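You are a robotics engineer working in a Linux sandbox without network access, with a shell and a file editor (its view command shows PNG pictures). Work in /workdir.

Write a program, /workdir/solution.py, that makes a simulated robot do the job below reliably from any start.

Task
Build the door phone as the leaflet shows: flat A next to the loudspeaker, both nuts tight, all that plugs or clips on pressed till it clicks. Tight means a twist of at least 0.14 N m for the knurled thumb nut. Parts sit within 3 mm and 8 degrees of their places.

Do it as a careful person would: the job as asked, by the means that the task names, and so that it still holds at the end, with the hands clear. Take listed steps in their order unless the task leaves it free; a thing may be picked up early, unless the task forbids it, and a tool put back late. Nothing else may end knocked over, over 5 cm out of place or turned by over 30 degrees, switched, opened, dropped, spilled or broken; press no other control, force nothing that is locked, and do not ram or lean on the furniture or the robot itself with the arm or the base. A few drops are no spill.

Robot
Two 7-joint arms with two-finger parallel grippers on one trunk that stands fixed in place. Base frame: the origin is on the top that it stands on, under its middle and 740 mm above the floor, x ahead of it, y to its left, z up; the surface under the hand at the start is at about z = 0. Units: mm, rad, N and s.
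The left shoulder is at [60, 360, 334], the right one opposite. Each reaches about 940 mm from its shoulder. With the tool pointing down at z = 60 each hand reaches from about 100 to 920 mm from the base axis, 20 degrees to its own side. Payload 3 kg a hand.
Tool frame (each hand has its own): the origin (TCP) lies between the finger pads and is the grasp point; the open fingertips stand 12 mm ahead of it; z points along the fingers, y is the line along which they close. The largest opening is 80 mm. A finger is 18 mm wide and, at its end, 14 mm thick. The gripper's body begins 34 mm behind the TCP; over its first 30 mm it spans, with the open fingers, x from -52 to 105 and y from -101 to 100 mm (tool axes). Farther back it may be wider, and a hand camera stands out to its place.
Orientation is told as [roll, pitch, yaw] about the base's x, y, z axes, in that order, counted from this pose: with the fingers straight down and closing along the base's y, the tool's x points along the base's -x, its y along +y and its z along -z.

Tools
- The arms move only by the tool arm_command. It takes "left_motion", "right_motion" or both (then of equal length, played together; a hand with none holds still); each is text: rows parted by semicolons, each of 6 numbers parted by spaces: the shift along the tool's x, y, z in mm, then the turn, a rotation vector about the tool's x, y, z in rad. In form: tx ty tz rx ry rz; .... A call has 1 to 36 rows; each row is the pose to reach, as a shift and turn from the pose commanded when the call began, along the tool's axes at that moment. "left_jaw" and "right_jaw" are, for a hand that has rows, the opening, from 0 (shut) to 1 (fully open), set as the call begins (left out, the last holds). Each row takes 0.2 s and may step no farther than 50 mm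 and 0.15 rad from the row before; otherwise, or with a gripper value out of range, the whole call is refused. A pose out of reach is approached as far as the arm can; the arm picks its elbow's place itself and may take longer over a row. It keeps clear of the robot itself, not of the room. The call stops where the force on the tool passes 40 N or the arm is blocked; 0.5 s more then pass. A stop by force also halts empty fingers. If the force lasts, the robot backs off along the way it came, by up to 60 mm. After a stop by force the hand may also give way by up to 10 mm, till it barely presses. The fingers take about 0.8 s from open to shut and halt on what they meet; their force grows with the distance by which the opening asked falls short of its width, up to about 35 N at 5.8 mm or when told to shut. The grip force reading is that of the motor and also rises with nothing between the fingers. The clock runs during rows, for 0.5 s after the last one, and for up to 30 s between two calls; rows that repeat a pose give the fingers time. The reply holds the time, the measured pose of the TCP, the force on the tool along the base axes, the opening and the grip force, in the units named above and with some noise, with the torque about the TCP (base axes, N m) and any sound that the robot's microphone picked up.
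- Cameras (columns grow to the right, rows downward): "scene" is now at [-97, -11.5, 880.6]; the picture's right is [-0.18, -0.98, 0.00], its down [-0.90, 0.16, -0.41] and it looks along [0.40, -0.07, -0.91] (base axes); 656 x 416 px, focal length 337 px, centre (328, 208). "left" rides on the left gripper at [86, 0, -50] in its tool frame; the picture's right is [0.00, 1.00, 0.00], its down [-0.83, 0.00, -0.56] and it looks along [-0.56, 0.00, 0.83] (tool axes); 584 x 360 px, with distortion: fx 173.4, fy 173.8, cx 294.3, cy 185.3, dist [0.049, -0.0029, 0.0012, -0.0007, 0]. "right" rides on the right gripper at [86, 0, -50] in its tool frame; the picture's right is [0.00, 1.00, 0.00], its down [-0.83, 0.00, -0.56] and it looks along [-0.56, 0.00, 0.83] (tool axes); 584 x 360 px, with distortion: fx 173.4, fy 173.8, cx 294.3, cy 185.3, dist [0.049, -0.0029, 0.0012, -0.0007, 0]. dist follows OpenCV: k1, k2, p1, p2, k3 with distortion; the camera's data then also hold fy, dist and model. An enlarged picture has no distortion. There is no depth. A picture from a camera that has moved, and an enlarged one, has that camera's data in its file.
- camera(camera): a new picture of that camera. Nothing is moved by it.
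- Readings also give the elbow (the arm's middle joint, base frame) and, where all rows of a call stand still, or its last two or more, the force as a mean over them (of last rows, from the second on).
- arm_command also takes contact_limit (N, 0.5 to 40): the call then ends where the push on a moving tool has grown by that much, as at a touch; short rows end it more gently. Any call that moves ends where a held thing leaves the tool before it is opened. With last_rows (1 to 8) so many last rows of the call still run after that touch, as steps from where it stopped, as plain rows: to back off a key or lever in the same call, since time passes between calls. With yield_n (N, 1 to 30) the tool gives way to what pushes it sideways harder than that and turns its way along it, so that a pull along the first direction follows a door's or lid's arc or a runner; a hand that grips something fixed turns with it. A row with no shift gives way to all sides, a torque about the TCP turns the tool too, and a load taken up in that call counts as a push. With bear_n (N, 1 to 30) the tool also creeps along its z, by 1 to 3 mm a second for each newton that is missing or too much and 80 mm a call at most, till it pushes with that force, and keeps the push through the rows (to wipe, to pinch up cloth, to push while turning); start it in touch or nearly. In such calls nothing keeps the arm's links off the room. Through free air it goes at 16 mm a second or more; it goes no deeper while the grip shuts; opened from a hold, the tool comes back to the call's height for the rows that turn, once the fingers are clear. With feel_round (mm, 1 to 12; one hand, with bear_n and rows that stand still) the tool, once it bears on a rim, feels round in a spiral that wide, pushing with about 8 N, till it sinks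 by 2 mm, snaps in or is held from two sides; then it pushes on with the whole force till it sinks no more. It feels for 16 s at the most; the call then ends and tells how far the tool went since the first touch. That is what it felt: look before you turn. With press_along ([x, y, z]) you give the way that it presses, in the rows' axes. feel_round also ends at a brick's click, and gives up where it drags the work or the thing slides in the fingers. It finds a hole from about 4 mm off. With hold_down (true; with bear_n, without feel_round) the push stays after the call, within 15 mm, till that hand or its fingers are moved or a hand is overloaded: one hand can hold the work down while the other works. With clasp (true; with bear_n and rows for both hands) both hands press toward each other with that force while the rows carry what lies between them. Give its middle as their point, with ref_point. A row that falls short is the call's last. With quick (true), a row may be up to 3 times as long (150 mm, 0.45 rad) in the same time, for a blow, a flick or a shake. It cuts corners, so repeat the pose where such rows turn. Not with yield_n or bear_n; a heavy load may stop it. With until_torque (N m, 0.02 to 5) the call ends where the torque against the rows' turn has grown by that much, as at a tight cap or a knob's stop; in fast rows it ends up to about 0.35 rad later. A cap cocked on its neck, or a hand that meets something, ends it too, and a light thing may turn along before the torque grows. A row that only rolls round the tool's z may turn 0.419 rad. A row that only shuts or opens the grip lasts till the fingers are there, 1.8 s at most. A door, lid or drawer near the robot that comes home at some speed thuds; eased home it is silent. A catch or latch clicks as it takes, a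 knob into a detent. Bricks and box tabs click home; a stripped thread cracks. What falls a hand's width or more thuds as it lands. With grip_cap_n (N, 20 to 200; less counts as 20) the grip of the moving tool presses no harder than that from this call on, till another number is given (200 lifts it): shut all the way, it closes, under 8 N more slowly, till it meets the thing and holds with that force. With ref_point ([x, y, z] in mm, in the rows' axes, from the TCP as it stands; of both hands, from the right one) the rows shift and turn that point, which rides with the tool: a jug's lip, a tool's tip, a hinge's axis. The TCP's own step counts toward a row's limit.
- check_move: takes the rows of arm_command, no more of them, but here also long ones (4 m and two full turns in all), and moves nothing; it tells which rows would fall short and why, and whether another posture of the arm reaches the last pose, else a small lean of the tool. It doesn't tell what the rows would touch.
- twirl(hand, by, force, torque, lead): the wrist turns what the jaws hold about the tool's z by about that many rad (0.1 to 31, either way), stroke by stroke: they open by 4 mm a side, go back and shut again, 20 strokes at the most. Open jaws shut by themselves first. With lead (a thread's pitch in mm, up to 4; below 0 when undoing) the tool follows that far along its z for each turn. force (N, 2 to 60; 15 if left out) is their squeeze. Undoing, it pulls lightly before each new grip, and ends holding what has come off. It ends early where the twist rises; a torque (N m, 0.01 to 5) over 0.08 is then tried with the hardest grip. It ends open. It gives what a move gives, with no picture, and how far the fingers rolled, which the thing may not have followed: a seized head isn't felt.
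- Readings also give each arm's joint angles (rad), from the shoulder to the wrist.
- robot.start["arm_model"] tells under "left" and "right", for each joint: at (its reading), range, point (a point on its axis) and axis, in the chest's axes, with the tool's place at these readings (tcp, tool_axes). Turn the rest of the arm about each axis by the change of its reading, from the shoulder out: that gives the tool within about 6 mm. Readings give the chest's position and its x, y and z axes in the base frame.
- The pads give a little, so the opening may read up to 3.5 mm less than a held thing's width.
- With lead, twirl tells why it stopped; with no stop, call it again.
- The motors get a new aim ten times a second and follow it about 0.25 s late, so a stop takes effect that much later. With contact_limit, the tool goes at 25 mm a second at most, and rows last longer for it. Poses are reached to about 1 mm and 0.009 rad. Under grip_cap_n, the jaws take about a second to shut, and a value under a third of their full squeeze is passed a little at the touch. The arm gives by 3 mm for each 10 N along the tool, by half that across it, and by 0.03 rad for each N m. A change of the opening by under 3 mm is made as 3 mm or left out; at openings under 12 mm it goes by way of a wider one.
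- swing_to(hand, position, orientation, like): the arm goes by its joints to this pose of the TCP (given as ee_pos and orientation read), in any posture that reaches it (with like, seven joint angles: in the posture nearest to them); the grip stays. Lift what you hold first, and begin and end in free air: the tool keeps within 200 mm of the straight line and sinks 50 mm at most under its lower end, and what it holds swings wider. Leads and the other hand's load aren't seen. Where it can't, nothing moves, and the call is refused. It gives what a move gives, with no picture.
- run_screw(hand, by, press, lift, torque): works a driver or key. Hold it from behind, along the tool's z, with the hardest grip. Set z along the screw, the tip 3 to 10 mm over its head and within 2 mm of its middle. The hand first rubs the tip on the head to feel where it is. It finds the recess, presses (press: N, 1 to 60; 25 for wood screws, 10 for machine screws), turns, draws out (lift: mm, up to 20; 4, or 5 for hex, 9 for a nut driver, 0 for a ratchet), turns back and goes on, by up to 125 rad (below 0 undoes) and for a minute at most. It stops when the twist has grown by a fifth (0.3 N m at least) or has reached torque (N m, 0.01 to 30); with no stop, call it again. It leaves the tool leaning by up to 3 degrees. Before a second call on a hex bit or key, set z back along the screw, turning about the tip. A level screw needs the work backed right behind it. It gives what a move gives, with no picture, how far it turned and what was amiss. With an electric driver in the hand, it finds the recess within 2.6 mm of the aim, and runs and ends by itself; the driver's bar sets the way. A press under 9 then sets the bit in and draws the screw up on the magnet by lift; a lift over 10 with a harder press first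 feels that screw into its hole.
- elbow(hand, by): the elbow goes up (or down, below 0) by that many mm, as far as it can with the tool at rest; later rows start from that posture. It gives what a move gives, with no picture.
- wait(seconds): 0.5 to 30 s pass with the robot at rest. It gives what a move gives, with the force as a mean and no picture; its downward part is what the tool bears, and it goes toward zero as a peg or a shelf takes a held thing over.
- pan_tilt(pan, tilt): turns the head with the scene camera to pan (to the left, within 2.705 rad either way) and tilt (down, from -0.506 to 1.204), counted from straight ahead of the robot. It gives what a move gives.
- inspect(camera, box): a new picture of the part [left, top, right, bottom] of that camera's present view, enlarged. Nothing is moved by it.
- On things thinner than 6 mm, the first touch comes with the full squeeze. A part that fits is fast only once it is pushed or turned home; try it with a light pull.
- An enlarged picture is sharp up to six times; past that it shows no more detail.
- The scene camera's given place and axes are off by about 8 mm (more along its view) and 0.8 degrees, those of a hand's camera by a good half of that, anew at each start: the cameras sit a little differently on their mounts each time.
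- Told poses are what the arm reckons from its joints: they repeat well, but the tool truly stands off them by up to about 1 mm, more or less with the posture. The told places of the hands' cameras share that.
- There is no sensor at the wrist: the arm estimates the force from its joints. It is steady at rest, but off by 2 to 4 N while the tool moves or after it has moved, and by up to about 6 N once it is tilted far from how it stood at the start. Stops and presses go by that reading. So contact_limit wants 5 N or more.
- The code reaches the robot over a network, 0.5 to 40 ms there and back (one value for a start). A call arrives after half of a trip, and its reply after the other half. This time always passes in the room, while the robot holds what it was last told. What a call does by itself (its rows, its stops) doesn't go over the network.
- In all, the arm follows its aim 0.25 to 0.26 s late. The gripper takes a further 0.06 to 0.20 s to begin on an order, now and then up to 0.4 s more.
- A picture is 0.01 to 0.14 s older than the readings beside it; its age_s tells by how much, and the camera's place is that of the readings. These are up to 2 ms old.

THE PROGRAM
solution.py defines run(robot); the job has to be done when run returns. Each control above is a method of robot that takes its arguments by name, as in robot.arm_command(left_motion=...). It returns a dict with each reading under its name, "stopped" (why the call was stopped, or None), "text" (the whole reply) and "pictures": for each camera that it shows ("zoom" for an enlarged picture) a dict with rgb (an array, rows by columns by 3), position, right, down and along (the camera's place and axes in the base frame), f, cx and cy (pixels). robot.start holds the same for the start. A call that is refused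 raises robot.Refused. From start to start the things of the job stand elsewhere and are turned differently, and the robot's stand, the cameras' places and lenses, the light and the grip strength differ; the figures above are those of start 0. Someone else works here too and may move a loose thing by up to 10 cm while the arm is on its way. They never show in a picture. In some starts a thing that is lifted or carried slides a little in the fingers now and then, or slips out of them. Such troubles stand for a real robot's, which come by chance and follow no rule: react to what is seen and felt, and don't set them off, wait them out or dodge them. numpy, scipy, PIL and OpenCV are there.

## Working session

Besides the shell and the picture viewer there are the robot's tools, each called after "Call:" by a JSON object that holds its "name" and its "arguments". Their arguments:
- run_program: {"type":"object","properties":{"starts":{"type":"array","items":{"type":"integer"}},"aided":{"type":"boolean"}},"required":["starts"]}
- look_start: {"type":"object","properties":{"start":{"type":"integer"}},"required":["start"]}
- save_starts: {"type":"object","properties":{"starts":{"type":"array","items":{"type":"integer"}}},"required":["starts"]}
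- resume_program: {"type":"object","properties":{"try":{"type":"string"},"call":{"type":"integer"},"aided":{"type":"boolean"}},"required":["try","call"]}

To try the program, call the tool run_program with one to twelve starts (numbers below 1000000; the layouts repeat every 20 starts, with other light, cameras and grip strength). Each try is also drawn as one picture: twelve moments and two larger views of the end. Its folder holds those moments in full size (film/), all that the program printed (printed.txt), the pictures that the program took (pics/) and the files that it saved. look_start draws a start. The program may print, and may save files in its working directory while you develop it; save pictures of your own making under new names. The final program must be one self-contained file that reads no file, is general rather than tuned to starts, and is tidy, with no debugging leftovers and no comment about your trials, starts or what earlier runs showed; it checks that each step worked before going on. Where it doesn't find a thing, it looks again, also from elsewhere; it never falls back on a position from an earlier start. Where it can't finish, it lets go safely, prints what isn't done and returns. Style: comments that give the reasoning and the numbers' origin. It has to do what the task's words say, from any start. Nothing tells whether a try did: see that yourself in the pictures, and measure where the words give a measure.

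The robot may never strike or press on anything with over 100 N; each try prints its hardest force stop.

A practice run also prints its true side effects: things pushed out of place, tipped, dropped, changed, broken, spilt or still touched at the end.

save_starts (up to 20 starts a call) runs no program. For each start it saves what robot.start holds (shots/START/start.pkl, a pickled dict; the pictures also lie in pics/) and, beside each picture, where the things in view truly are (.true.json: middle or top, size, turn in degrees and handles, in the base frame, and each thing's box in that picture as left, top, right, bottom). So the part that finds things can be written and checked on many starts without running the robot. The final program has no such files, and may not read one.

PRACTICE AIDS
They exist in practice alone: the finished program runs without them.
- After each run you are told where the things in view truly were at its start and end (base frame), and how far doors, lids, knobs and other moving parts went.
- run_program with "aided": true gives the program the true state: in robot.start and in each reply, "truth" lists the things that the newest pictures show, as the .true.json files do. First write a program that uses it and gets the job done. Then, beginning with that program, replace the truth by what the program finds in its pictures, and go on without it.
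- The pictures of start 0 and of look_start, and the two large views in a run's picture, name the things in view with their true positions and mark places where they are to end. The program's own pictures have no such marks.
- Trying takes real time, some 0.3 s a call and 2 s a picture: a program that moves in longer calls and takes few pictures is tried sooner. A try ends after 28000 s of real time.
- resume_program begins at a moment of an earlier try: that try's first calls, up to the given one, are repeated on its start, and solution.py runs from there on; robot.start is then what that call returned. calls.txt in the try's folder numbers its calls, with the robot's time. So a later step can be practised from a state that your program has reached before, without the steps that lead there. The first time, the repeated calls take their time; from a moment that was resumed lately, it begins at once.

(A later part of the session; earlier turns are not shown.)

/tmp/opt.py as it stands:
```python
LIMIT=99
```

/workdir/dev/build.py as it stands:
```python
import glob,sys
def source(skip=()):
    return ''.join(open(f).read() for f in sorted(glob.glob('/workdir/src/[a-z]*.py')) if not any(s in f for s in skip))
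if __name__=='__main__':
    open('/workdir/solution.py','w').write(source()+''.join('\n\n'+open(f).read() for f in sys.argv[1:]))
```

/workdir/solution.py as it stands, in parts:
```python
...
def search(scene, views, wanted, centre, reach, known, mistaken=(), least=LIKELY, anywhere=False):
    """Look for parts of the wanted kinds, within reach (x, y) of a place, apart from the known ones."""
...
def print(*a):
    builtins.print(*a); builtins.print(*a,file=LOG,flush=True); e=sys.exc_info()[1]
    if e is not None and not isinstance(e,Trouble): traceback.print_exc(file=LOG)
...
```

```bash
cd /workdir && cat src/k_handle.py src/l_job.py
```

```text
# ---------------------------------------------------------------------------
# Handling: taking, handing over, setting down and seating a part
# ---------------------------------------------------------------------------

LIGHT_PUSH, FIRM_PUSH = 12.0, 33.0  # N; push fits take up to 25 N, and the arm stops by itself at 40 N
NUT_SIZE, NUT_PITCH, NUT_RUN = 20.0, 1.0, 4.5  # mm; the thread takes this far above the cover
NUT_TWIST = 0.2  # N m; the 0.14 asked for, and what the wrist's estimate may be off by


@contextlib.contextmanager
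def noting_failure(scene, hand, target):
    """Keeps in mind a pose at which something went wrong, so that the next plan differs."""
    try:
        yield
    except Trouble:
        scene.failed.append((hand, target))
        raise


def close_on(rig, part, pick):
    """From the standoff, feel the way to the part and grip it."""
    hand, target = pick.hand, part.frame @ pick.spin @ pick.tool
    rig.move(hand, backed_off(target, STANDOFF - 5))
    free = rig.force(hand)
    if rig.feel(hand, target):
        rig.ease_off(hand, free, target[:3, 2], 0.6)
    if not differs(rig.tool(hand), target, 3, 0.05):
        rig.grip(hand, 0)
        # The pads give by a good millimetre.
        if abs(rig.opening(hand) + 1.2 - pick.width) < 2.5:
            found = inverse(part.frame @ pick.spin) @ rig.tool(hand)
            part.hand, part.width, part.hold = hand, pick.width, pose(found[:3, 3], pick.hold[:3, :3])
            rig.held = part
            return
        rig.grip(hand, pick.opening)
    rig.slide(hand, backed_off(rig.tool(hand), STANDOFF))
    raise Trouble(f"the {hand} hand didn't get hold of the {part.kind.name}")


def take(rig, planner, only_to_move=False):
    """Pick a part up. It is looked at from above and again just before the grip, as it may be moved at any time."""
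    scene, part, looked = rig.scene, planner.part, False
    for _ in range(5):
        pick, planned, close = planner.pick(only_to_move), part.frame, False
        if pick:
            hand, target = pick.hand, planned @ pick.spin @ pick.tool
            close = looked and not differs(rig.tool(hand), backed_off(target, HOVER), 80, 0.4)
            with noting_failure(scene, hand, target):
                if close:
                    rig.move(hand, backed_off(target, STANDOFF), opening=pick.opening)
                else:
                    rig.travel(hand, backed_off(target, HOVER))
        elif looked:
            raise Cramped(f"there is no way to take the {part.kind.name} where it lies")
        else:
            hand = watch(rig, part.middle, 190)
            target = rig.tool(hand)
        with noting_failure(scene, hand, target):
            # What is seen again and again but never felt is taken for a trick of the light.
            if part.misses == 3 or not look_at(rig, hand, part, afresh=not close):
                scene.mistaken.append(part)
                scene.lose(part)
                raise Trouble(f"the {part.kind.name} isn't where it seemed to be")
            if close and not differs(planned, part.frame, 2.5, 0.12):
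                part.misses += 1
                close_on(rig, part, pick)
                break
        looked = True
    else:
        raise Trouble(f"the {part.kind.name} looks different each time")
    scene.loose.remove(part)
    part.misses = 0
    # Straight up out of a nest first.
    rig.slide(hand, shifted(rig.tool(hand), (NEST_HEIGHT + 4) * EZ), 6)
    rig.slide(hand, backed_off(rig.tool(hand), STANDOFF))
    look_in_hand(rig)


def make_room(rig, planner):
    """For a part that the fingers can't get at: take a neighbour away, else shove the part itself."""
    scene, part = rig.scene, planner.part
    own = Blocks(placed_blocks(part.frame, part.kind.blocks))
    for other in sorted(scene.loose, key=lambda other: np.linalg.norm(other.middle - part.middle)):
        # An opened finger takes up about 25 mm.
        if other is not part and own.gap(placed_balls(other.frame, outline(other.kind))) < 25:
            with contextlib.suppress(Cramped):
                return take(rig, Planner(rig, other, other.kind.seats[0]), only_to_move=True)
    cost, move = planner.shoving()
    if cost == np.inf:
        scene.lose(part)
        raise Trouble(f"the {part.kind.name} can't be shoved either")
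    hand, tool, shift = move
    with noting_failure(scene, hand, tool):
        rig.travel(hand, backed_off(tool, STANDOFF))
    rig.grip(hand, 0)
    if rig.feel(hand, tool) or rig.feel(hand, shifted(tool, shift), LIGHT_PUSH):
        scene.failed.append((hand, tool))
    part.frame = shifted(part.frame, (rig.tool(hand) - tool)[:3, 3] * [1, 1, 0])
    scene.lose(part)
    rig.slide(hand, backed_off(shifted(rig.tool(hand), -2 * unit(shift)), STANDOFF), 12)


def let_go(rig):
    part, rig.held = rig.held, None
    part.frame = rig.tool(part.hand) @ inverse(part.hold)
    rig.scene.loose.append(part)
    rig.grip(part.hand, part.width + LET_GO)
    rig.slide(part.hand, backed_off(rig.tool(part.hand), STANDOFF), 12)


def set_down(rig, frame):
    part = rig.held
    target = frame @ part.hold
    rig.travel(part.hand, shifted(target, 35 * EZ))
    free = rig.force(part.hand)
    if rig.feel(part.hand, shifted(target, -1.5 * EZ)):
        rig.ease_off(part.hand, free, -EZ)
    let_go(rig)


def hand_over(rig, planner, giving):
    part, giver = rig.held, rig.held.hand
    rig.travel(giver, giving)
    look_in_hand(rig)
    cost, pick = planner.taking(giver, part.hold, part.width, rig.tool(giver))
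    if cost == np.inf:
        return
    taker, shape = pick.hand, part.kind.shape
    rig.travel(taker, backed_off(part.frame @ pick.tool, HOVER), other=rig.joints(giver))
    look_in_hand(rig)
    rig.move(taker, backed_off(part.frame @ pick.tool, STANDOFF), opening=pick.opening)
    # The two arms disagree by up to 2 mm, so the taker goes by its own camera.
    view = rig.view(taker, part.middle, shape.radius + 14)
    view.explain(view.screens)
    starts = [part.frame, best_placings(shape, view, [part.frame], grid_shifts(4, 0.5, view.frame[:3, :3]), 1, 0.4)[0][1]]
    fit = max((fit_edges(shape, start, view, leeway(start, np.eye(3), [1.0] * 3, [0.03] * 3)) for start in starts),
              key=lambda fit: fit.found)
    part.frame = fit.frame if fit.found > 0.4 else part.frame
    opening = part.width + 2 * LET_GO
    try:
        close_on(rig, part, pick)
    except Trouble:
        rig.slide(taker, backed_off(rig.tool(taker), STANDOFF))
        raise
    rig.grip(giver, opening)
    rig.move(giver, backed_off(rig.tool(giver), HOVER), 15)
    look_in_hand(rig)


def line_up(rig, planner, seated):
    """Bring the held part over its seat. Returns the tool's pose with the part at home, or None if its hold is no good."""
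    scene, part = rig.scene, rig.held
    hand, kind = part.hand, part.kind
    spin = inverse(scene.seat_frame(planner.seat)) @ seated

    def over(height):
        return shifted(scene.seat_frame(planner.seat) @ spin @ part.hold, height * EZ)

    # The cover would hide the whole chassis from the camera, so it waits beside it.
    aside = 100 * scene.chassis[:3, 1] * (kind is COVER)
    high = shifted(over(kind.entry + 30), aside)
    if differs(rig.tool(hand), high, 60, 0.3):
        rig.travel(hand, high)
    else:
        rig.move(hand, high)
    look_in_hand(rig)
    if planner.seating(hand, part.hold, part.width, seated)[0] == np.inf:
        return None
    view = rig.view(hand, place(scene.chassis, [*planner.seat[:2], planner.seat[2] + 10]), 40 + kind.shape.radius / 2)
    view.screens.append((kind.shape, part.frame))
    measure_chassis(rig, view)
    rig.move(hand, over(kind.entry + 30))
    if rig.feel(hand, over(kind.entry + 8)):
        raise Trouble(f"something is in the way of the {kind.name}")
    # Part and socket in one picture: what the camera and the arm are off by cancels out.
    view = rig.view(hand, place(rig.tool(hand) @ inverse(part.hold), [0, 0, 3]), kind.shape.radius + 22)
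    measure_hold(rig, view)
    if kind is not COVER:
        measure_chassis(rig, view)
    return over(0)


def insert(rig, home):
    """Lower the held part into its seat with a light push; tells whether it went in."""
    hand, kind = rig.held.hand, rig.held.kind
    free = rig.force(hand)

    def is_in():
        # Heights in the hand are good to about 1 mm.
        return rig.tool(hand)[2, 3] - home[2, 3] < kind.catch + 1.4

    # The joints stick by up to 0.7 mm; each stage makes up for what the last one missed.
    for height in (kind.entry + 4, kind.entry + 1, -1.5):
        if rig.feel(hand, shifted(home, height * EZ)):
            break
    if not is_in():
        rig.press(hand, free, LIGHT_PUSH, home)
    if not is_in():
        rig.ease_off(hand, free, -EZ)
        rig.rows(hand, np.zeros((4, 6)), bear_n=LIGHT_PUSH, feel_round=2.5, press_along=(-rig.tool(hand)[2, :3]).tolist())
    went_in = is_in()
    if went_in and kind is not NUT:
        rig.press(hand, free, FIRM_PUSH if kind.clicks else LIGHT_PUSH, home)
    rig.ease_off(hand, free, -EZ)
    return went_in


def press_home(rig, kind, seat):
    """Press on a part with the fingertips, if it slid in the grip before it clicked."""
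    scene = rig.scene
    # The hood has no lid, so the fingers stand on its side walls. Else they stand in line with the phone, clear of the plates.
    x, opening, yaw = (-7, 48, 0) if kind is HOOD else (0, 0, np.pi / 2)
    top = scene.seat_frame(seat) @ pose([x, 0, kind.shape.corners[:, 2].max() + FINGERTIP], DOWN)
    room = Blocks(scene.blocks())
    hand, home = min(itertools.product(HANDS, (yawed(top, yaw), yawed(top, yaw - np.pi))),
                     key=lambda option: rig.posture(*option, room)[0])
    rig.travel(hand, shifted(home, 30 * EZ))
    rig.grip(hand, opening)
    free = rig.force(hand)
    rig.feel(hand, shifted(home, -EZ))
    rig.press(hand, free, FIRM_PUSH, home)
    rig.ease_off(hand, free, -EZ)
    rig.slide(hand, shifted(home, STANDOFF * EZ))
    return hand


def tighten(rig, hand, seat):
    """Run down a nut that stands on its stud, and tighten it; tells whether it came up firm after its full run."""
    # The fingertips stay 2 mm above the lens, which stands 6 mm above the cover: they hold the nut's top 7 mm.
    lowest = place(rig.scene.seat_frame(seat), [0, 0, 8 + FINGERTIP])
    rig.grip(hand, NUT_SIZE + 2 * LET_GO)
    height, rolled, firm = NUT_RUN, 0, 0
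    # The twist is only an estimate, so it has to rise twice running.
    for _ in range(7):
        rig.move(hand, pose(lowest + height * EZ, rig.tool(hand)[:3, :3]), 6)
        angle = 3 if firm else 20
        # The hand follows the nut down as far as it may; a stroke's worth beyond that the arm gives.
        lead = float(np.clip(height / (angle / (2 * np.pi)), 0.1, NUT_PITCH))
        reply = rig.call("twirl", hand=hand, by=angle, force=30, torque=NUT_TWIST, lead=lead)
        rolled, firm = rolled + reply["fingers rolled"], (firm + 1) * ("the twist" in reply["text"])
        height = max(height - lead * reply["fingers rolled"] / (2 * np.pi), 0)
        if firm == 2 or rig.opening(hand) < NUT_SIZE - 4:
            break
    # Last, a turn with the hardest grip: the pads slip on the knurl at about 0.22 N m, which spares the thread.
    rig.move(hand, pose(lowest, rig.tool(hand)[:3, :3]), 6, opening=NUT_SIZE + 2 * LET_GO)
    rig.grip(hand, 0)
    rig.rows(hand, [[0, 0, 0, 0, 0, angle] for angle in (0.1, 0.2, 0.3, 0.4, 0.5, 0.5)])
    rig.grip(hand, NUT_SIZE + 2 * LET_GO)
    rig.slide(hand, backed_off(rig.tool(hand), STANDOFF), 12)
    return firm == 2 and rolled > 2 * np.pi * NUT_RUN / NUT_PITCH


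def unscrew(rig, hand, part, seat):
    """Take a nut off its stud again. It is never just pulled, as that would lift the whole phone."""
    rig.feel(hand, pose(place(rig.scene.seat_frame(seat), [0, 0, 10 + FINGERTIP]), rig.tool(hand)[:3, :3]))
    for _ in range(4):
        rig.call("twirl", hand=hand, by=-20, force=35, lead=-NUT_PITCH)
        # It ends open, unless it holds what has come off.
        if rig.opening(hand) < NUT_SIZE + 2:
            break
    if abs(rig.opening(hand) - NUT_SIZE) < 3:
        rig.scene.loose.remove(part)
        rig.held, part.hand, part.hold = part, hand, pose([0, 0, 7 + FINGERTIP], DOWN)
    else:
        rig.scene.lose(part)
    rig.slide(hand, backed_off(rig.tool(hand), STANDOFF), 6)
    if rig.held:
        look_in_hand(rig)


def sits_right(rig, hand, part, seat):
    """Look whether the part that the hand has just left is in its seat; its frame is brought up to date."""
    scene, kind, before = rig.scene, part.kind, rig.scene.seated
    view = rig.view(hand, place(scene.seat_frame(seat), kind.shape.middle), min(kind.shape.radius + 28, 110))
    scene.seated += ((kind, seat),)
    with contextlib.suppress(Trouble):
        measure_chassis(rig, view)
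    scene.seated = before
    home = spun_toward(kind, scene.seat_frame(seat), view.eye - part.middle)
    seen = fitted_in_phone(scene, kind, home, view)
    part.frame, part.score = seen.frame, seen.score
    return seen.score > 0.3 and not differs(home, seen.frame, 2.2, 0.09)


def seat_part(rig, planner, seated):
    """Put the held part in its seat, make it fast and check it. It stays in the hand if it has to be taken otherwise."""
    scene, part, seat = rig.scene, rig.held, planner.seat
    hand, kind = part.hand, part.kind
    home = line_up(rig, planner, seated)
    if home is None:
        return
    clicks = rig.clicks
    if not insert(rig, home):
        rig.slide(hand, shifted(home, (kind.entry + 20) * EZ), 12)
        look_in_hand(rig)
        raise Trouble(f"the {kind.name} didn't go in")
    if kind is NUT:
        rig.held, part.frame = None, scene.seat_frame(seat)
        scene.loose.append(part)
        fast = tighten(rig, hand, seat)
    else:
        let_go(rig)
        for _ in range(2):
            if kind.clicks and rig.clicks <= clicks:
                hand = press_home(rig, kind, seat)
        fast = rig.clicks > clicks
    # What has clicked or come up firm can only be in its place, whatever a picture seems to show.
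    if not sits_right(rig, hand, part, seat) and not fast:
        if kind is NUT:
            unscrew(rig, hand, part, seat)
        raise Trouble(f"the {kind.name} doesn't sit right")
    if kind.clicks and not fast:
        raise Trouble(f"the {kind.name} didn't click")
    scene.loose.remove(part)
    scene.seated += ((kind, seat),)


# ---------------------------------------------------------------------------
# The job
# ---------------------------------------------------------------------------

ATTEMPTS = 20  # for each step
MISHAPS = Trouble, ValueError, IndexError, cv2.error  # a picture with nothing to fit may end in one of the last three


def missing_kinds(rig):
    """One entry for each part whose whereabouts aren't known."""
    kinds = [kind for kind, _ in STEPS[len(rig.scene.seated):]]
    for part in rig.scene.loose + [rig.held] * bool(rig.held):
        kinds.remove(part.kind)
    return kinds


def survey(scene, views, wanted, least=FAINT, anywhere=False):
    centre = place(scene.chassis, [0, 23, 0])
    scene.loose += search(scene, views, wanted, centre, (200, 540), scene.loose, scene.mistaken, least, anywhere)


def get_ready(rig):
    """Find the bench, calibrate both hands' cameras and find the parts."""
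    for more_tries in (True, True, False):
        try:
            clear_hands(rig)
            find_bench(rig)
            sightings, views, offset = [], [], next(rig.scene.standpoints)
            for hand in HANDS:
                calibrate(rig, hand, sightings)
                views.append(survey_view(rig, hand, offset))
                measure_leaflet(rig, hand)
            return survey(rig.scene, views, missing_kinds(rig))
        except MISHAPS as trouble:
            if not more_tries:
                raise
            print(f"Looking again: {trouble}.")


def hunt(rig, kind):
    """Look for a part: where it was lost, else all over the bench."""
    scene = rig.scene
    if scene.lost_at is not None:
        spot, scene.lost_at = scene.ground(scene.lost_at), None
        view = rig.view(watch(rig, spot, 300), spot, 140)
        scene.loose += search(scene, [view], missing_kinds(rig), spot, (130, 130), scene.loose, scene.mistaken)
    if scene.lying(kind):
        return
    offset = next(scene.standpoints)
    views = [survey_view(rig, hand, offset) for hand in HANDS]
    # A doubtful match may be sitting on the part that is missing.
    scene.loose = [part for part in scene.loose if part.score > 0.5]
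    survey(scene, views, missing_kinds(rig))
    if not scene.lying(kind):
        # It may have fallen on the phone. The best match anywhere will do, as a close look comes next.
        survey(scene, views, [kind], POSSIBLE, anywhere=True)
    if not scene.lying(kind):
        raise Trouble(f"the {kind.name} can't be found")


def carry_on(rig, planner, only_to_move=False):
    """Do the next thing with the held part: seat it, else hand it over, else put it where it is easier to take."""
    part = rig.held
    hold = part.hand, part.hold, part.width
    if not only_to_move:
        cost, seated = planner.seating(*hold)
        if cost < np.inf:
            return seat_part(rig, planner, seated)
        cost, giving = planner.handing(*hold)
        if cost < np.inf:
            return hand_over(rig, planner, giving)
    cost, frame = planner.setting_down(*hold)
    if cost == np.inf:
        raise Trouble(f"there is no place to put the {part.kind.name}")
    set_down(rig, frame)


def build_in(rig, kind, seat):
    """One step of the leaflet, tried again from whatever state a mishap has left."""
    scene, troubles, moves, stale = rig.scene, 0, 0, 0
    for _ in range(4 * ATTEMPTS):
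        stale += 1
        try:
            if rig.held:
                # A hold that leads nowhere is given up, and the part is taken anew.
                moves += 1
                carry_on(rig, Planner(rig, rig.held, seat), only_to_move=moves > 4 or rig.held.kind is not kind)
            elif stale > 12:
                # A step takes five turns at most if all goes well: things aren't as they are believed to be.
                scene.loose, scene.lost_at, stale = [], None, 0
            elif scene.lying(kind):
                # The part that was handled last is the last in the list.
                moves, planner = 0, Planner(rig, scene.lying(kind)[-1], seat)
                try:
                    take(rig, planner)
                except Cramped:
                    make_room(rig, planner)
            else:
                hunt(rig, kind)
        except MISHAPS as trouble:
            print(f"{kind.name}: {trouble}")
            troubles += 1
        if (kind, seat) in scene.seated:
            return
        if troubles == ATTEMPTS:
            break
    raise Trouble(f"gave up on the {kind.name}")


def clear_hands(rig):
    if rig.held:
        carry_on(rig, Planner(rig, rig.held, rig.held.kind.seats[0]), only_to_move=True)
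    for hand in sorted(HANDS, key=lambda hand: rig.tool(hand)[2, 3]):
        rig.park(hand)


def run(robot):
    rig = Rig(robot, Scene())
    try:
        get_ready(rig)
        for kind, seat in STEPS:
            build_in(rig, kind, seat)
    except MISHAPS as trouble:
        print(f"Stopped: {trouble}.")
    try:
        clear_hands(rig)
    except MISHAPS as trouble:
        print(f"The hands aren't clear: {trouble}.")
    left = [kind.name for kind, _ in STEPS[len(rig.scene.seated):]]
    print("Not built in: " + ", ".join(left) + "." if left else "The door phone is built.")
```

```bash
cd /workdir && cat src/i_plan.py
```

```text
# ---------------------------------------------------------------------------
# Planning: how to take a part so that it can go where it belongs
# ---------------------------------------------------------------------------

SPINS = np.array([pose(axes=axes) for axes in about(2, np.arange(24) * np.pi / 12)])
STEEPEST = np.radians(50)  # lean of the hand; beyond it the gripper's body comes down on the table
LEAST_GAP = 1.2  # mm; the arm and the pictures are good to about 1 mm together
LET_GO = 4.0  # mm by which the jaws open to let go; smaller changes aren't made exactly
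NO_WAY = np.inf, None


@functools.lru_cache(maxsize=None)
def holds(kind):
    """The ways to hold a part, as arrays: the tool in the part's frame, the width, and how poor the hold is.

    A round part's holds may be spun about its axis; they are listed once.
    """
    tools, widths, costs = [], [], []
    sides, depths = np.array(list(itertools.product((0, -3, 3, -6, 6, -8, 8, -10, 10, -11.5, 11.5),
                                                    (6, 7, 8, 8.5, 9.5, 11, 12.5, 14.5, 17, 24)))).T
    for number, ((frame, size, is_round), axis) in enumerate(kind.grips):
        half, by_wall = np.divide(size, 2), is_round and axis == 1
        # A round wall needs 2.5 mm of pad on either side of the line that it touches.
        half[0] = 2.5 if by_wall else half[0]
        face = np.array(list(itertools.product(*([0] if k == axis else np.arange(0.25 - extent, extent, 0.5)
                                                 for k, extent in enumerate(half)))))
        if is_round and not by_wall:
            face = face[np.hypot(face[:, 0], face[:, 1]) < half[0]]
        for closing in np.eye(3)[axis] * ([[1]] if by_wall and not kind.symmetry else [[1], [-1]]):
            for angle in np.arange(1 if is_round and not by_wall else 24) * np.pi / 12:
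                axes = frame_along(turn(closing * angle) @ np.eye(3)[axis - 1], closing)
                x, _, z = (face @ axes).T
                tips = z.min() + depths
                touched = (np.abs(x - sides[:, None]) < 9) & (z < tips[:, None]) & (z > tips[:, None] - 18)
                area = touched.sum(1) / 4
                if by_wall:
                    lines = touched.reshape(len(tips), 10, -1).sum(2) / 2
                    area = np.where(lines.min(1) >= 3, 7 * lines.mean(1), 0)
                for k in np.flatnonzero(area >= 40):
                    tools.append(frame @ pose(axes @ [sides[k], 0, tips[k] - FINGERTIP], axes))
                    widths.append(size[axis])
                    costs.append(3 * shortfall(area[k], 100 if by_wall else 160) + 0.04 * abs(sides[k]) + 0.15 * number)
    tools, widths, costs = np.array(tools), np.array(widths, float), np.array(costs)
    # The fingers may touch nothing of the part but the faces that they take.
    own, deeper = Blocks(kind.blocks), tools @ pose(EZ)
    free = ((own.gap(placed_balls(deeper, finger_balls(widths + 1)), 2) > 0.4)
            & (own.gap(placed_balls(deeper, GRIPPER_BODY), 2) > 1))
    return tools[free], widths[free], costs[free]


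def outline(kind):
    return as_balls(kind.shape.points[::len(kind.shape.points) // 40])


def lean(tools):
    return np.arccos(np.clip(-tools[..., 2, 2], -1, 1))


def spins(kind):
    return SPINS if kind.symmetry == 0 else SPINS[:1]


def spun_toward(kind, frame, direction):
    """A round part's frame, spun so that its x comes nearest to that direction."""
    x, y, _ = direction @ frame[:3, :3]
    return frame @ pose(axes=about(2, np.arctan2(y, x))) if kind.symmetry == 0 else frame


def cheapest(costs, finish, patience=400, floor=0.1):
    """The best (total, result) of finish(k) -> (more cost, result), tried in the order of the costs.

    floor is about the least that finish adds.
    """
    best = NO_WAY
    for k in np.argsort(costs)[:patience]:
        if costs[k] >= best[0] - floor:
            break
        more, result = finish(k)
        best = min(best, (costs[k] + more, result), key=lambda option: option[0])
    return best


def remembered(method):
    """Keeps a planner's answers, for poses that agree to a few millimetres and degrees."""
    @functools.wraps(method)
    def lookup(self, *arguments):
        key = (method, *(tuple(np.round(a[:3] * [9, 9, 9, 0.07] + 0.13).ravel()) if isinstance(a, np.ndarray) else a
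                         for a in arguments))
        if key not in self.answers:
            self.answers[key] = method(self, *arguments)
        return self.answers[key]
    return lookup


@dataclass
class Pick:
    """A way to take a part. tool and hold are the hand's pose in the part's frame, before and after the jaws shut.

    spin is the turn of a round part's frame about its axis that they go with.
    """

    hand: str
    spin: np.ndarray
    tool: np.ndarray
    hold: np.ndarray
    width: float
    opening: float


class Planner:
    """Weighs the ways to get one part to one seat. A cost of 1 is a noticeable drawback."""

    def __init__(self, rig, part, seat):
        self.rig, self.scene, self.part, self.kind, self.seat = rig, rig.scene, part, part.kind, seat
        self.room = Blocks(self.scene.blocks(without=part))
        self.answers = {}

    @remembered
    def reach(self, hand, tool):
        """The cost of swinging to above a pose and coming down to it."""
        above, joints = self.rig.posture(hand, raised(tool, SWING_HEIGHT), self.room)
        if above == np.inf:
            return above
        below, lower = self.rig.posture(hand, tool, self.room, joints)
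        return 0.3 * above + 0.7 * below if below < np.inf and abs(lower[6] - joints[6]) < 1.2 else np.inf

    def crowding(self, tools, openings, least=LEAST_GAP):
        """The cost of how near the gripper comes to things, for many poses at once."""
        gaps = self.room.gap(placed_balls(tools, GRIPPER_BODY), 10) - 2
        for opening in openings:
            near = gaps >= least
            if near.any():
                fingers = finger_balls(np.broadcast_to(opening, len(tools))[near])
                gaps[near] = np.minimum(gaps[near], self.room.gap(placed_balls(tools[near], fingers), 5))
        return np.where(gaps >= least, 1.5 * shortfall(gaps, 4.5), np.inf)

    def placing(self, hand, hold, width, frames, costs=0.0):
        """(cost, frame) of the best of these frames to put the part in."""
        tools = frames @ hold
        costs = costs + np.where(lean(tools) < STEEPEST, 3 * lean(tools) ** 2, np.inf)
        upright = np.isfinite(costs)
        if upright.any():
            # The margin is there for the error of a grip; a hold that has been measured needs less.
            least = LEAST_GAP / 3 if hold is self.part.hold else LEAST_GAP
            costs[upright] += self.crowding(tools[upright], (width, width + LET_GO), least)
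        return cheapest(costs, lambda k: (self.reach(hand, tools[k]), frames[k]), 60)

    def seating(self, hand, hold, width, frame=None):
        # A nut is turned about the tool's own axis.
        if self.kind is NUT and (lean(hold) > 0.06 or np.hypot(*hold[:2, 3]) > 1.5):
            return NO_WAY
        frames = self.scene.seat_frame(self.seat) @ spins(self.kind) if frame is None else frame[None]
        return self.placing(hand, hold, width, frames)

    def clutter(self):
        """All that stands on the table and the board."""
        return Blocks([b for b in self.scene.blocks(without=self.part)[1:] if b[1][:2] != BOARD_SIZE])

    def free_places(self):
        """Frames in which the part lies flat on the board, and costs for little room and odd attitudes."""
        frames, costs = [], []
        for (number, up), yaw in itertools.product(rests_of(self.kind), np.arange(8) * np.pi / 4):
            flat = grounded(self.kind, turn(EZ * yaw) @ shortest_turn(up, EZ))
            # Best is the turn that it has in the phone; a part that lies is best taken with its top away from the robot.
            askew = angle_between(flat[:3, 1 if up[2] else 2], EY)
            for x, y in itertools.product(np.arange(-300, 301, 30), (-62, 30, 70, 100, 130)):
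                frames.append(self.scene.chassis @ shifted(flat, [x, y, 0]))
                costs.append(3 * (number > 0) + 0.6 * askew + abs(x) / 400)
        frames = np.array(frames)
        outlines = placed_balls(frames, outline(self.kind))
        gaps = self.clutter.gap(outlines)
        gaps[~self.scene.level(outlines[..., :3]).all(1) | (gaps < 6)] = -np.inf
        # Where it lies now it has just proved awkward.
        stays = np.linalg.norm(frames[:, :2, 3] - self.part.frame[:2, 3], axis=1) < 40
        costs = costs + 3 * shortfall(gaps, 45) + stays
        return frames[np.isfinite(costs)], costs[np.isfinite(costs)]

    def setting_down(self, hand, hold, width):
        frames, costs = self.free_places
        frames = frames @ inverse(spun_toward(self.kind, np.eye(4), -hold[:3, 2]))
        best = np.argsort(costs + 3 * lean(frames @ hold) ** 2 + 99 * (lean(frames @ hold) > STEEPEST))[:150]
        return self.placing(hand, hold, width, frames[best], costs[best])

    def shoving(self):
        """(cost, (hand, tool, shift)) for sliding the part to a roomier place with the shut fingers."""
        part, options = self.part, []
        points, own = placed_balls(part.frame, outline(self.kind)), Blocks(placed_blocks(part.frame, self.kind.blocks))
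        for yaw, length in itertools.product(np.arange(12) * np.pi / 6, (25, 50)):
            way = turn(EZ * yaw) @ EX
            # Lifted by 3 mm, the part is clear of what it lies on.
            path = points + as_balls(np.outer([0.3, 0.6, 1], length * way) + 3 * EZ)[:, None]
            if self.room.gap(path).min() < 0.5:
                continue
            cost = (3 * shortfall(self.clutter.gap(path[-1]), 45)
                    + np.linalg.norm(part.middle + length * way - self.scene.chassis[:3, 3]) / 60)
            behind = part.middle + way * ((points[:, :3] - part.middle) @ way).min()
            for spin, tilt, back, height in itertools.product(
                    np.arange(4) * np.pi / 2, (0 * EZ, *(turn(EZ * k * np.pi / 2) @ EX * 0.5 for k in range(4))),
                    (13, 19), (3, 8, 13)):
                axes = turn(tilt) @ turn(EZ * (yaw + spin)) @ DOWN
                tip = np.r_[(behind - back * way)[:2], points[:, 2].min() + height]
                tool = pose(tip - FINGERTIP * axes[:, 2], axes)
                if height < np.ptp(points[:, 2]) - 3 and own.gap(placed_balls(tool, finger_balls(0))) > 2:
                    options.append((cost + height / 8 + np.linalg.norm(tilt), tool, length * way))
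        if not options:
            return NO_WAY
        costs, tools, shifts = map(np.array, zip(*options))
        costs += sum(self.crowding(tools + np.array([pose(share * shift) for shift in shifts]) - np.eye(4), (0,))
                     for share in (0, 0.5, 1))
        moves = [(hand, tool, shift) for hand in HANDS for tool, shift in zip(tools, shifts)]
        return cheapest(np.concatenate([costs + self.setbacks(hand, tools) for hand in HANDS]),
                        lambda k: (self.reach(*moves[k][:2]), moves[k]), len(moves))

    @functools.lru_cache(maxsize=2)
    def seatable(self, hand):
        """Straight holds that this hand can seat the part with: tools, widths and costs."""
        tools, widths, costs = holds(self.kind)
        straight = np.flatnonzero((lean(tools) < 0.1) & (np.abs(tools[:, :2, 3]).max(1) < 7))
        costs = np.array([costs[k] + self.seating(hand, tools[k], widths[k])[0] for k in straight])
        good, turns = straight[np.isfinite(costs)], spins(self.kind)[::3]
        return ((turns[:, None] @ tools[good]).reshape(-1, 4, 4), np.tile(widths[good], len(turns)),
                np.tile(costs[np.isfinite(costs)], len(turns)))

    @remembered
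    def meeting(self, giver, offset):
        """(cost, the giver's pose) for a hand-over; offset is the taker's pose in the giver's frame."""
        # Both hands come from above and from their own sides, as far as the angle between them lets them.
        apart = unit(EZ - offset[:3, 2])
        below = unit(EZ + offset[:3, 2] + 0.01 * unit(np.cross(apart, EX + 0.3 * EY)))
        own, across = frame_along(below, apart), frame_along(-EZ, -HANDS[giver] * EY)
        options = [(0.8 * np.abs(turns).sum() + z / 200, pose(place(self.scene.chassis, [x, 30, z]),
                    turn(EZ * turns[0]) @ turn(EY * turns[1]) @ turn(EX * turns[2]) @ across @ own.T))
                   for turns in itertools.product((0, -0.5, 0.5), (0, -0.5, 0.5, -1.2, 1.2), (0, -0.3, 0.3))
                   for x in (-90, 0, 90) for z in (150, 240)]
        return cheapest(np.array([cost for cost, _ in options]),
                        lambda k: (self.pair_cost(giver, options[k][1], options[k][1] @ offset), options[k][1]), 90, 1.0)

    def pair_cost(self, giver, giving, taking):
        tools = np.array([giving, backed_off(giving, HOVER), taking, backed_off(taking, HOVER)])
        if self.room.gap(placed_balls(tools, GRIPPER_BODY)).min() < 30:
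            return np.inf
        first, joints = self.rig.posture(giver, giving, self.room)
        if first == np.inf:
            return first
        # The grippers are checked against each other more finely; here only the arm behind the giver counts.
        arm = obstacle(giver, joints)[:-len(GRIPPER_BODY) - 2]
        return first + max(best_posture(OTHER[giver], tool, self.room, arm)[0] for tool in tools[2:])

    def takers(self, giver, hold, width):
        """The other hand's holds that leave the giver room: costs, picks, and the taker's poses in the giver's frame."""
        taker, least = OTHER[giver], 1.0 if hold is self.part.hold else 2.0
        tools, widths, costs = self.seatable(taker)
        offsets, gaps = inverse(hold) @ tools, np.full(len(tools), np.inf)
        fingers = Blocks(finger_blocks(width) + finger_blocks(width + 2 * LET_GO))
        # Fingers against fingers, the taker's body against the giver's fingers, and all of it against the giver's body.
        for gap in (lambda k: fingers.gap(placed_balls(offsets[k], finger_balls(widths[k])), 6),
                    lambda k: fingers.gap(placed_balls(offsets[k], finger_balls(widths[k] + 10)), 6),
                    lambda k: fingers.gap(placed_balls(offsets[k], GRIPPER_BODY)) - 8,
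                    lambda k: ball_gap(placed_balls(offsets[k], finger_balls(widths[k] + 10)[:, ::8]), GRIPPER_BODY) - 8,
                    lambda k: ball_gap(placed_balls(offsets[k], GRIPPER_BODY), GRIPPER_BODY) - 8):
            left = np.flatnonzero(gaps >= least)
            if len(left):
                gaps[left] = np.minimum(gaps[left], gap(left))
        picks = [Pick(taker, np.eye(4), tool, tool, width, width + 10) for tool, width in zip(tools, widths)]
        return costs + np.where(gaps >= least, 2 * shortfall(gaps, 5), np.inf), picks, offsets

    def handing(self, giver, hold, width):
        """(cost, the giver's pose) for passing the part to the other hand."""
        costs, _, offsets = self.takers(giver, hold, width)
        return cheapest(costs, lambda k: self.meeting(giver, offsets[k]), 10, 2.2)

    def taking(self, giver, hold, width, giving):
        """(cost, the other hand's pick) with the giver at that pose."""
        costs, picks, offsets = self.takers(giver, hold, width)
        return cheapest(costs, lambda k: (self.pair_cost(giver, giving, giving @ offsets[k]), picks[k]), 40)

    def picks(self):
        """Every way to take the part where it lies, the arms aside: costs and (hold's number, spin, tool, opening)."""
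        kind, frame = self.kind, self.part.frame
        tools, widths, costs = holds(kind)
        # Spun so that a round part that lies has holds that close level.
        up = EZ if abs(frame[2, 2]) < 0.99 else self.scene.chassis[:3, 0]
        turns = inverse(frame) @ spun_toward(kind, frame, up) @ spins(kind)
        spin, index = np.nonzero(lean(frame @ turns[:, None] @ tools) < STEEPEST)
        frames, widths = frame @ turns[spin], widths[index]
        costs = costs[index] + 2 * lean(frames @ tools[index]) ** 2
        all_costs, options = [], []
        # The jaws square a part that they meet 5 degrees askew, which may gain room beside the leaflet.
        for roll, spare, drawback in ((0, 12, 0), (0, 7, 0.3), (0, 4.5, 0.9), (-0.09, 9, 1), (0.09, 9, 1)):
            rolled, openings = tools[index] @ pose(axes=turn(EX * roll)), np.minimum(widths + spare, FULL_OPENING)
            for batch in np.array_split(np.arange(len(index)), len(index) // 400 + 1):
                if len(batch):
                    crowding = self.crowding(frames[batch] @ rolled[batch], (openings[batch], widths[batch]))
                    for k, cost in zip(batch[np.isfinite(crowding)], crowding[np.isfinite(crowding)]):
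                        all_costs.append(costs[k] + cost + drawback)
                        options.append((index[k], turns[spin[k]], rolled[k], openings[k]))
        return np.array(all_costs), options

    def setbacks(self, hand, tools):
        """The cost of being like picks that failed: within about 25 mm and 25 degrees, the more so with the same hand."""
        return sum((1 + (hand == other)) * np.exp(-(((tools - failed)[:, :3] / [0.6, 0.6, 0.6, 25]) ** 2).sum((1, 2)))
                   for other, failed in self.scene.failed)

    @remembered
    def onward(self, way, hand, index):
        """The cost of going on in that way with one of the listed holds."""
        tools, widths, _ = holds(self.kind)
        return way(hand, tools[index], widths[index])[0]

    def pick(self, only_to_move=False):
        """The best pick: one that can be seated at once, else one to hand over, else one to put it elsewhere."""
        self.room = Blocks(self.scene.blocks(without=self.part))
        costs, options = self.picks()
        if not options:
            return None
        listed, widths, _ = holds(self.kind)
        tools = self.part.frame @ np.array([spin @ tool for _, spin, tool, _ in options])
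        # A hand that is there already saves a swing, the more so if it needn't turn.
        near = {hand: np.linalg.norm(self.rig.tool(hand)[:3, 3] - self.part.middle) < 220 for hand in HANDS}
        turns = {hand: np.linalg.norm(tools[:, :3, :3] - self.rig.tool(hand)[:3, :3], axis=(1, 2)) for hand in HANDS}
        costs = np.concatenate([costs + (0.15 * turns[hand] if near[hand] else 0.6) + self.setbacks(hand, tools)
                                for hand in HANDS])
        best = NO_WAY
        ways = (self.seating, 0, 0.2), (self.handing, 1, 3.5), (self.setting_down, 8, 0.6)
        for way, extra, floor in ways[2 * only_to_move:]:
            def finish(k):
                hand, (index, spin, tool, opening) = list(HANDS)[k // len(options)], options[k % len(options)]
                # Holds from above are seated, holds from the side or from below handed over.
                if way == (self.seating if lean(listed[index]) > STEEPEST else self.handing):
                    return NO_WAY
                cost = self.reach(hand, tools[k % len(options)])
                cost += self.onward(way, hand, index) if cost < np.inf else 0
                return cost, Pick(hand, spin, tool, listed[index], widths[index], opening)
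            if best[0] > extra + floor:
                best = min(best, cheapest(costs + extra, finish, len(costs), floor), key=lambda option: option[0])
        return best[1]
```

```bash
cd /workdir && python3 dev/build.py && cat > dev/unused.py <<'EOF'
import ast,collections,re
src=open('/workdir/solution.py').read(); t=ast.parse(src)
loads=collections.Counter(); attrs=collections.Counter()
for n in ast.walk(t):
    if isinstance(n,ast.Name) and isinstance(n.ctx,ast.Load): loads[n.id]+=1
    if isinstance(n,ast.Attribute) and isinstance(n.ctx,ast.Load): attrs[n.attr]+=1
for n in t.body:
    names=[]
    if isinstance(n,(ast.FunctionDef,ast.ClassDef)): names=[n.name]
    if isinstance(n,ast.Assign): names=[x.id for tg in n.targets for x in ast.walk(tg) if isinstance(x,ast.Name)]
    if isinstance(n,(ast.Import,ast.ImportFrom)): names=[(a.asname or a.name) for a in n.names]
    for k in names:
        if not loads[k]: print('unused top',k)
    if isinstance(n,ast.ClassDef):
        for m in n.body:
            if isinstance(m,ast.FunctionDef) and not m.name.startswith('__') and not attrs[m.name]: print('unused method',n.name,m.name)
            if isinstance(m,ast.AnnAssign) and not attrs[m.target.id]: print('unused field',n.name,m.target.id)
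for n in ast.walk(t):
    if isinstance(n,ast.Attribute) and isinstance(n.ctx,ast.Store) and not attrs[n.attr]: print('unused attr',n.attr,n.lineno)
    if isinstance(n,(ast.FunctionDef,)):
        l={x.id for x in ast.walk(n) if isinstance(x,ast.Name) and isinstance(x.ctx,ast.Load)}
        s={x.id for x in ast.walk(n) if isinstance(x,ast.Name) and isinstance(x.ctx,ast.Store)}|{a.arg for a in n.args.args}
        for k in s-l-{'_','self'}: print('unused local',n.name,k)
print(max(len(l) for l in src.splitlines()),'max line', len(src.splitlines()),'lines')
for i,l in enumerate(src.splitlines(),1):
    if re.search(r'\b(print|open|truth|trial|debug|TODO|run \d|start \d)\b',l) : print(i,l.strip()[:150])
    if len(l)>124: print('long',i,len(l))
EOF
python3 dev/unused.py; cat dev/mk.sh; cat dev/x_fall.py; ls runs | tail -12; df -h /workdir | tail -1
```

```text
127 max line 2659 lines
666 """Three walls 3 mm thick; the side walls slope down toward the open end and have a lead-in below."""
798 CAPTION = Shape([(rect(144, 7, DECAL, (0, -70.5)), "white")], 2)  # the line of print on the board
1699 # Nests, sockets and print could pass for the colourless parts; the vivid ones may stand in nests.
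1721 LET_GO = 4.0  # mm by which the jaws open to let go; smaller changes aren't made exactly
2077 # The print is light on the dark plates and dark on the yellow one.
long 2423 127
2470 # It ends open, unless it holds what has come off.
2566 print(f"Looking again: {trouble}.")
2630 print(f"{kind.name}: {trouble}")
2653 print(f"Stopped: {trouble}.")
2657 print(f"The hands aren't clear: {trouble}.")
2659 print("Not built in: " + ", ".join(left) + "." if left else "The door phone is built.")
# mk.sh [LIMIT] [RUN CALL]: build solution.py with the dev wrapper
cd /workdir; echo "LIMIT=${1:-99}" > /tmp/opt.py; [ -n "$2" ] && echo "RESUME=('$2',$3)" >> /tmp/opt.py
python3 dev/build.py /tmp/opt.py dev/log.py $EXTRA && python3 -m pyflakes solution.py 2>/dev/null | head; wc -l solution.py
_take=take; G.fake=0
def take(rig,planner,only_to_move=False):
    if not only_to_move and planner.kind is PUSH and G.fake<2:
        G.fake+=1
        hand=watch(rig,planner.part.middle,190); look_at(rig,hand,planner.part,True)
        raise Cramped('fake')
    return _take(rig,planner,only_to_move)
_tighten=tighten; _sits=sits_right; G.half=0
def tighten(rig,hand,seat):
    if G.half: return _tighten(rig,hand,seat)
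    G.half=1
    lowest = place(rig.scene.seat_frame(seat), [0, 0, 8 + FINGERTIP])
    rig.grip(hand, NUT_SIZE + 2 * LET_GO)
    rig.move(hand, pose(lowest + NUT_RUN * EZ, rig.tool(hand)[:3, :3]), 6)
    rig.call("twirl", hand=hand, by=12, force=30, torque=NUT_TWIST, lead=1)
    rig.slide(hand, backed_off(rig.tool(hand), STANDOFF), 12)
    return False
def sits_right(rig,hand,part,seat):
    r=_sits(rig,hand,part,seat)
    if G.half==1: G.half=2; return False
    return r
037_start51
037_start52
037_start53
037_start54
038_start45
038_start48
038_start54
038_start55
038_start56
038_start57
038_start58
038_start59
/dev/vda        252G  4.7G   77G   6% /
```

```bash
cd /workdir && cat dev/log.py; python3 dev/tr.py 038_start57 | cut -c1-220
```

```text
# dev wrapper: logs, records views, saves states for resume
import pickle,time,traceback
np.set_printoptions(precision=2,suppress=True,linewidth=170)
class G: n=0; views=[]; states={}; truth=[]; t0=time.time(); depth=0; rig=None; picture=None
RESUME=globals().get('RESUME'); LIMIT=globals().get('LIMIT',99)
import builtins,sys
LOG=open('log.txt','w')
def say(*a): builtins.print('%4d %4.0f'%(G.n,G.rig.reading['time_s']),'  '*G.depth+' '.join(str(x) for x in a),flush=True,file=LOG)
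def print(*a):
    builtins.print(*a); builtins.print(*a,file=LOG,flush=True); e=sys.exc_info()[1]
    if e is not None and not isinstance(e,Trouble): traceback.print_exc(file=LOG)
_call=Rig.call
def _c(self,name,**a):
    G.n+=1
    try: r=_call(self,name,**a)
    except Refused as t:
        if name=='swing_to': say('REFUSED swing',a['hand'][0],np.round(a['position']),np.round(a['like'],2),str(t)[41:70] if 'no way there' not in str(t) else '')
        else: say('REFUSED',str(t)[:150])
        raise
    if name=='inspect': G.picture=r['pictures']['zoom']; G.truth=r.get('truth') or []
    extra=[l for l in r['text'].split('\n') if not l.startswith(('left_','right_','chest','head ','time','stops so')) and 'joints allow' not in l and name!='inspect']
    if extra:
        h=a.get('hand') or ('left' if 'left_motion' in a else 'right')
        say('>',name[:5],h[0],self.tool(h)[:3,3].round(1),'F',self.force(h),' / '.join(extra).replace('the force on the tool changed by as much as was asked; the commanded pose now lies on the row\'s line','TOUCH')[:260])
    return r
Rig.call=_c
_view=Rig.view
def _v(self,camera,point,half):
    v=_view(self,camera,point,half); P=dict(G.picture); P['rgb']=cv2.imencode('.jpg',P['rgb'],[1,97])[1]
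    G.views.append(dict(n=G.n,camera=camera,point=point,half=half,picture=P,frame=v.frame,truth=G.truth,reading={k:x for k,x in self.reading.items() if k not in('pictures','text','truth')},state=state(self)))
    return v
Rig.view=_v
def pp(p): return None if p is None else dict(p.__dict__,kind=KINDS.index(p.kind))
def state(rig):
    s=rig.scene
    return dict(chassis=s.chassis,leaflet=s.leaflet,loose=[pp(p) for p in s.loose],seated=[(KINDS.index(k),x) for k,x in s.seated],held=pp(rig.held),corr=dict(rig.corrections),gains=dict(rig.gains),lost_at=s.lost_at,failed=list(s.failed))
def restore(rig,d):
    s=rig.scene; P=lambda p:None if p is None else Part(**dict(p,kind=KINDS[p['kind']]))
    s.chassis,s.leaflet,s.loose,s.seated,rig.held,rig.corrections=d['chassis'],d['leaflet'],[P(p) for p in d['loose']],tuple((KINDS[k],x) for k,x in d['seated']),P(d['held']),d['corr']
    rig.gains=d.get('gains') or {h:np.ones(3,np.float32) for h in HANDS}
    s.lost_at,s.failed=d['lost_at'],[f for f in d['failed'] if len(f)==2]
def terr(p):
    n={'name plate A':'red','name plate B':'yellow','name plate C':'teal'}.get(p.kind.name,p.kind.name); c=[t for t in G.truth if n in t['name']]
    if not c: return ''
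    t=min(c,key=lambda t:np.linalg.norm(p.middle-t['centre'])); yaw=np.degrees(np.arctan2(p.frame[1,0],p.frame[0,0]))
    return 'err%s tilt %d/%d'%((p.middle-t['centre']).round(1),np.degrees(np.arccos(np.clip(p.frame[2,2],-1,1))),t['tilt'])+(' yaw %d/%d'%(yaw,t['yaw']) if p.kind.symmetry else '')
def wrap(name,after=None,before=None):
    f=globals()[name]
    def g(*a,**k):
        x=before(*a,**k) if before else None
        r=f(*a,**k)
        if after: after(r,x,*a,**k)
        return r
    globals()[name]=g
def mark(rig,*a,**k): G.states[G.n]=state(rig)
wrap('look_at',lambda r,x,rig,hand,part,afresh:say('look',hand[0],afresh,r,'%.2f'%part.score,part.middle.round(1),'moved %.1f'%np.linalg.norm(part.middle-x),terr(part)),lambda rig,hand,part,afresh:part.middle)
wrap('measure_hold',lambda r,x,rig,view:say('hold %.2f'%rig.held.score,'change',step_between(inverse(x),inverse(rig.held.hold)),terr(rig.held)),lambda rig,view:rig.held.hold)
wrap('measure_chassis',lambda r,x,rig,view:say('chassis',rig.scene.chassis[:3,3],'change',step_between(x,rig.scene.chassis)[:3],'%.2f/%d'%(G.fit.found,G.fit.length)),lambda rig,view:rig.scene.chassis)
wrap('track',lambda r,x,*a,**k:setattr(G,'fit',r))
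wrap('close_on',lambda r,x,rig,part,pick:say('gripped',pick.hand[0],'w%.1f/%d'%(rig.opening(pick.hand),pick.width),'open +%.1f'%(pick.opening-pick.width),'lean %d/%d'%(np.degrees(lean(rig.tool(pick.hand))),np.degrees(lean(pick.hold))),pick.hold[:3,3]))
wrap('insert',lambda r,x,rig,home:say('inserted',r,(rig.tool(rig.held.hand)-home)[:3,3],'miss',*G.miss[-4:]))
wrap('tighten',lambda r,x,*a:say('tight',r))
wrap('sits_right',lambda r,x,rig,hand,part,seat:say('SITS',r,'%.2f'%part.score,place(inverse(rig.scene.seat_frame(seat)),part.frame[:3,3]),terr(part)))
wrap('survey',lambda r,x,sc,*a,**k:say('survey: missing',[k.name for k in missing_kinds(G.rig)],'low',[(p.kind.name,round(float(p.score),2)) for p in sc.loose if p.score<.5]))
for _n in ('take','carry_on','hunt'): wrap(_n,None,mark)
for _n in ('take','set_down','hand_over','seat_part','hunt','press_home','make_room','unscrew'): wrap(_n,None,lambda rig,*a,_n=_n,**k:say('==',_n,a[0].kind.name if a and hasattr(a[0],'kind') else '','(%ds)'%(time.time()-G.t0)))
_feel=Rig.feel
def _f(self,hand,target,*a,**k):
    r=_feel(self,hand,target,*a,**k); G.miss.append((self.tool(hand)-target)[:2,3].round(1)); return r
Rig.feel=_f; G.miss=[]
_press=Rig.press
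def _p(self,hand,free,force,home):
    _press(self,hand,free,force,home); say('pressed',force,'F',self.force(hand)-free,'left %.1f'%(self.tool(hand)[2,3]-home[2,3]))
Rig.press=_p
_build=build_in
def build_in(rig,kind,seat):
    if (kind,seat) in rig.scene.seated: return
    if len(rig.scene.seated)>=LIMIT: raise Trouble('limit')
    _build(rig,kind,seat)
_init=Rig.__init__; _ready=get_ready
def _i(self,robot,scene):
    G.rig=self
    if not RESUME: return _init(self,robot,scene)
    D=pickle.load(open('/workdir/runs/%s/log.pkl'%RESUME[0],'rb')); G.n=RESUME[1]
    self.robot,self.scene,self.reading,self.held,self.clicks=robot,scene,robot.start,None,0
    self.lenses,self.told_mounts=D['lenses'],D['told']; restore(self,D['states'][RESUME[1]])
Rig.__init__=_i
def get_ready(rig):
    if not RESUME: _ready(rig)
_run=run
def run(robot):
    try: _run(robot)
    finally:
        pickle.dump(dict(views=G.views,states=G.states,lenses=G.rig.lenses,told=G.rig.told_mounts),open('log.pkl','wb')); say('end (%ds) cpu %ds %dMB'%(time.time()-G.t0,time.process_time(),__import__('resource').getrusage(0).ru_maxrss//1024))
##### 038_start57
56 71 survey: missing [] low [('bell push', 0.48)] {}
bell push: the left hand didn't get hold of the bell push
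264 350 look l True False 0.65 [365.7 -290.4 6.7] moved 0.0 err[44.7 76.6 -0.3] tilt 89/90 {ell push}
bell push: the bell push isn't where it seemed to be
bell push: the bell push isn't where it seemed to be
317 419 == hunt (661s) {ell push}
388 514 == hunt (791s) {ell push}
The door phone is built.
632 1131 end (1776s) cpu 141s 533MB {ain hood}
refused swings 1 {'take': 18, 'seat_part': 14, 'hand_over': 3, 'hunt': 2, 'set_down': 1}
```

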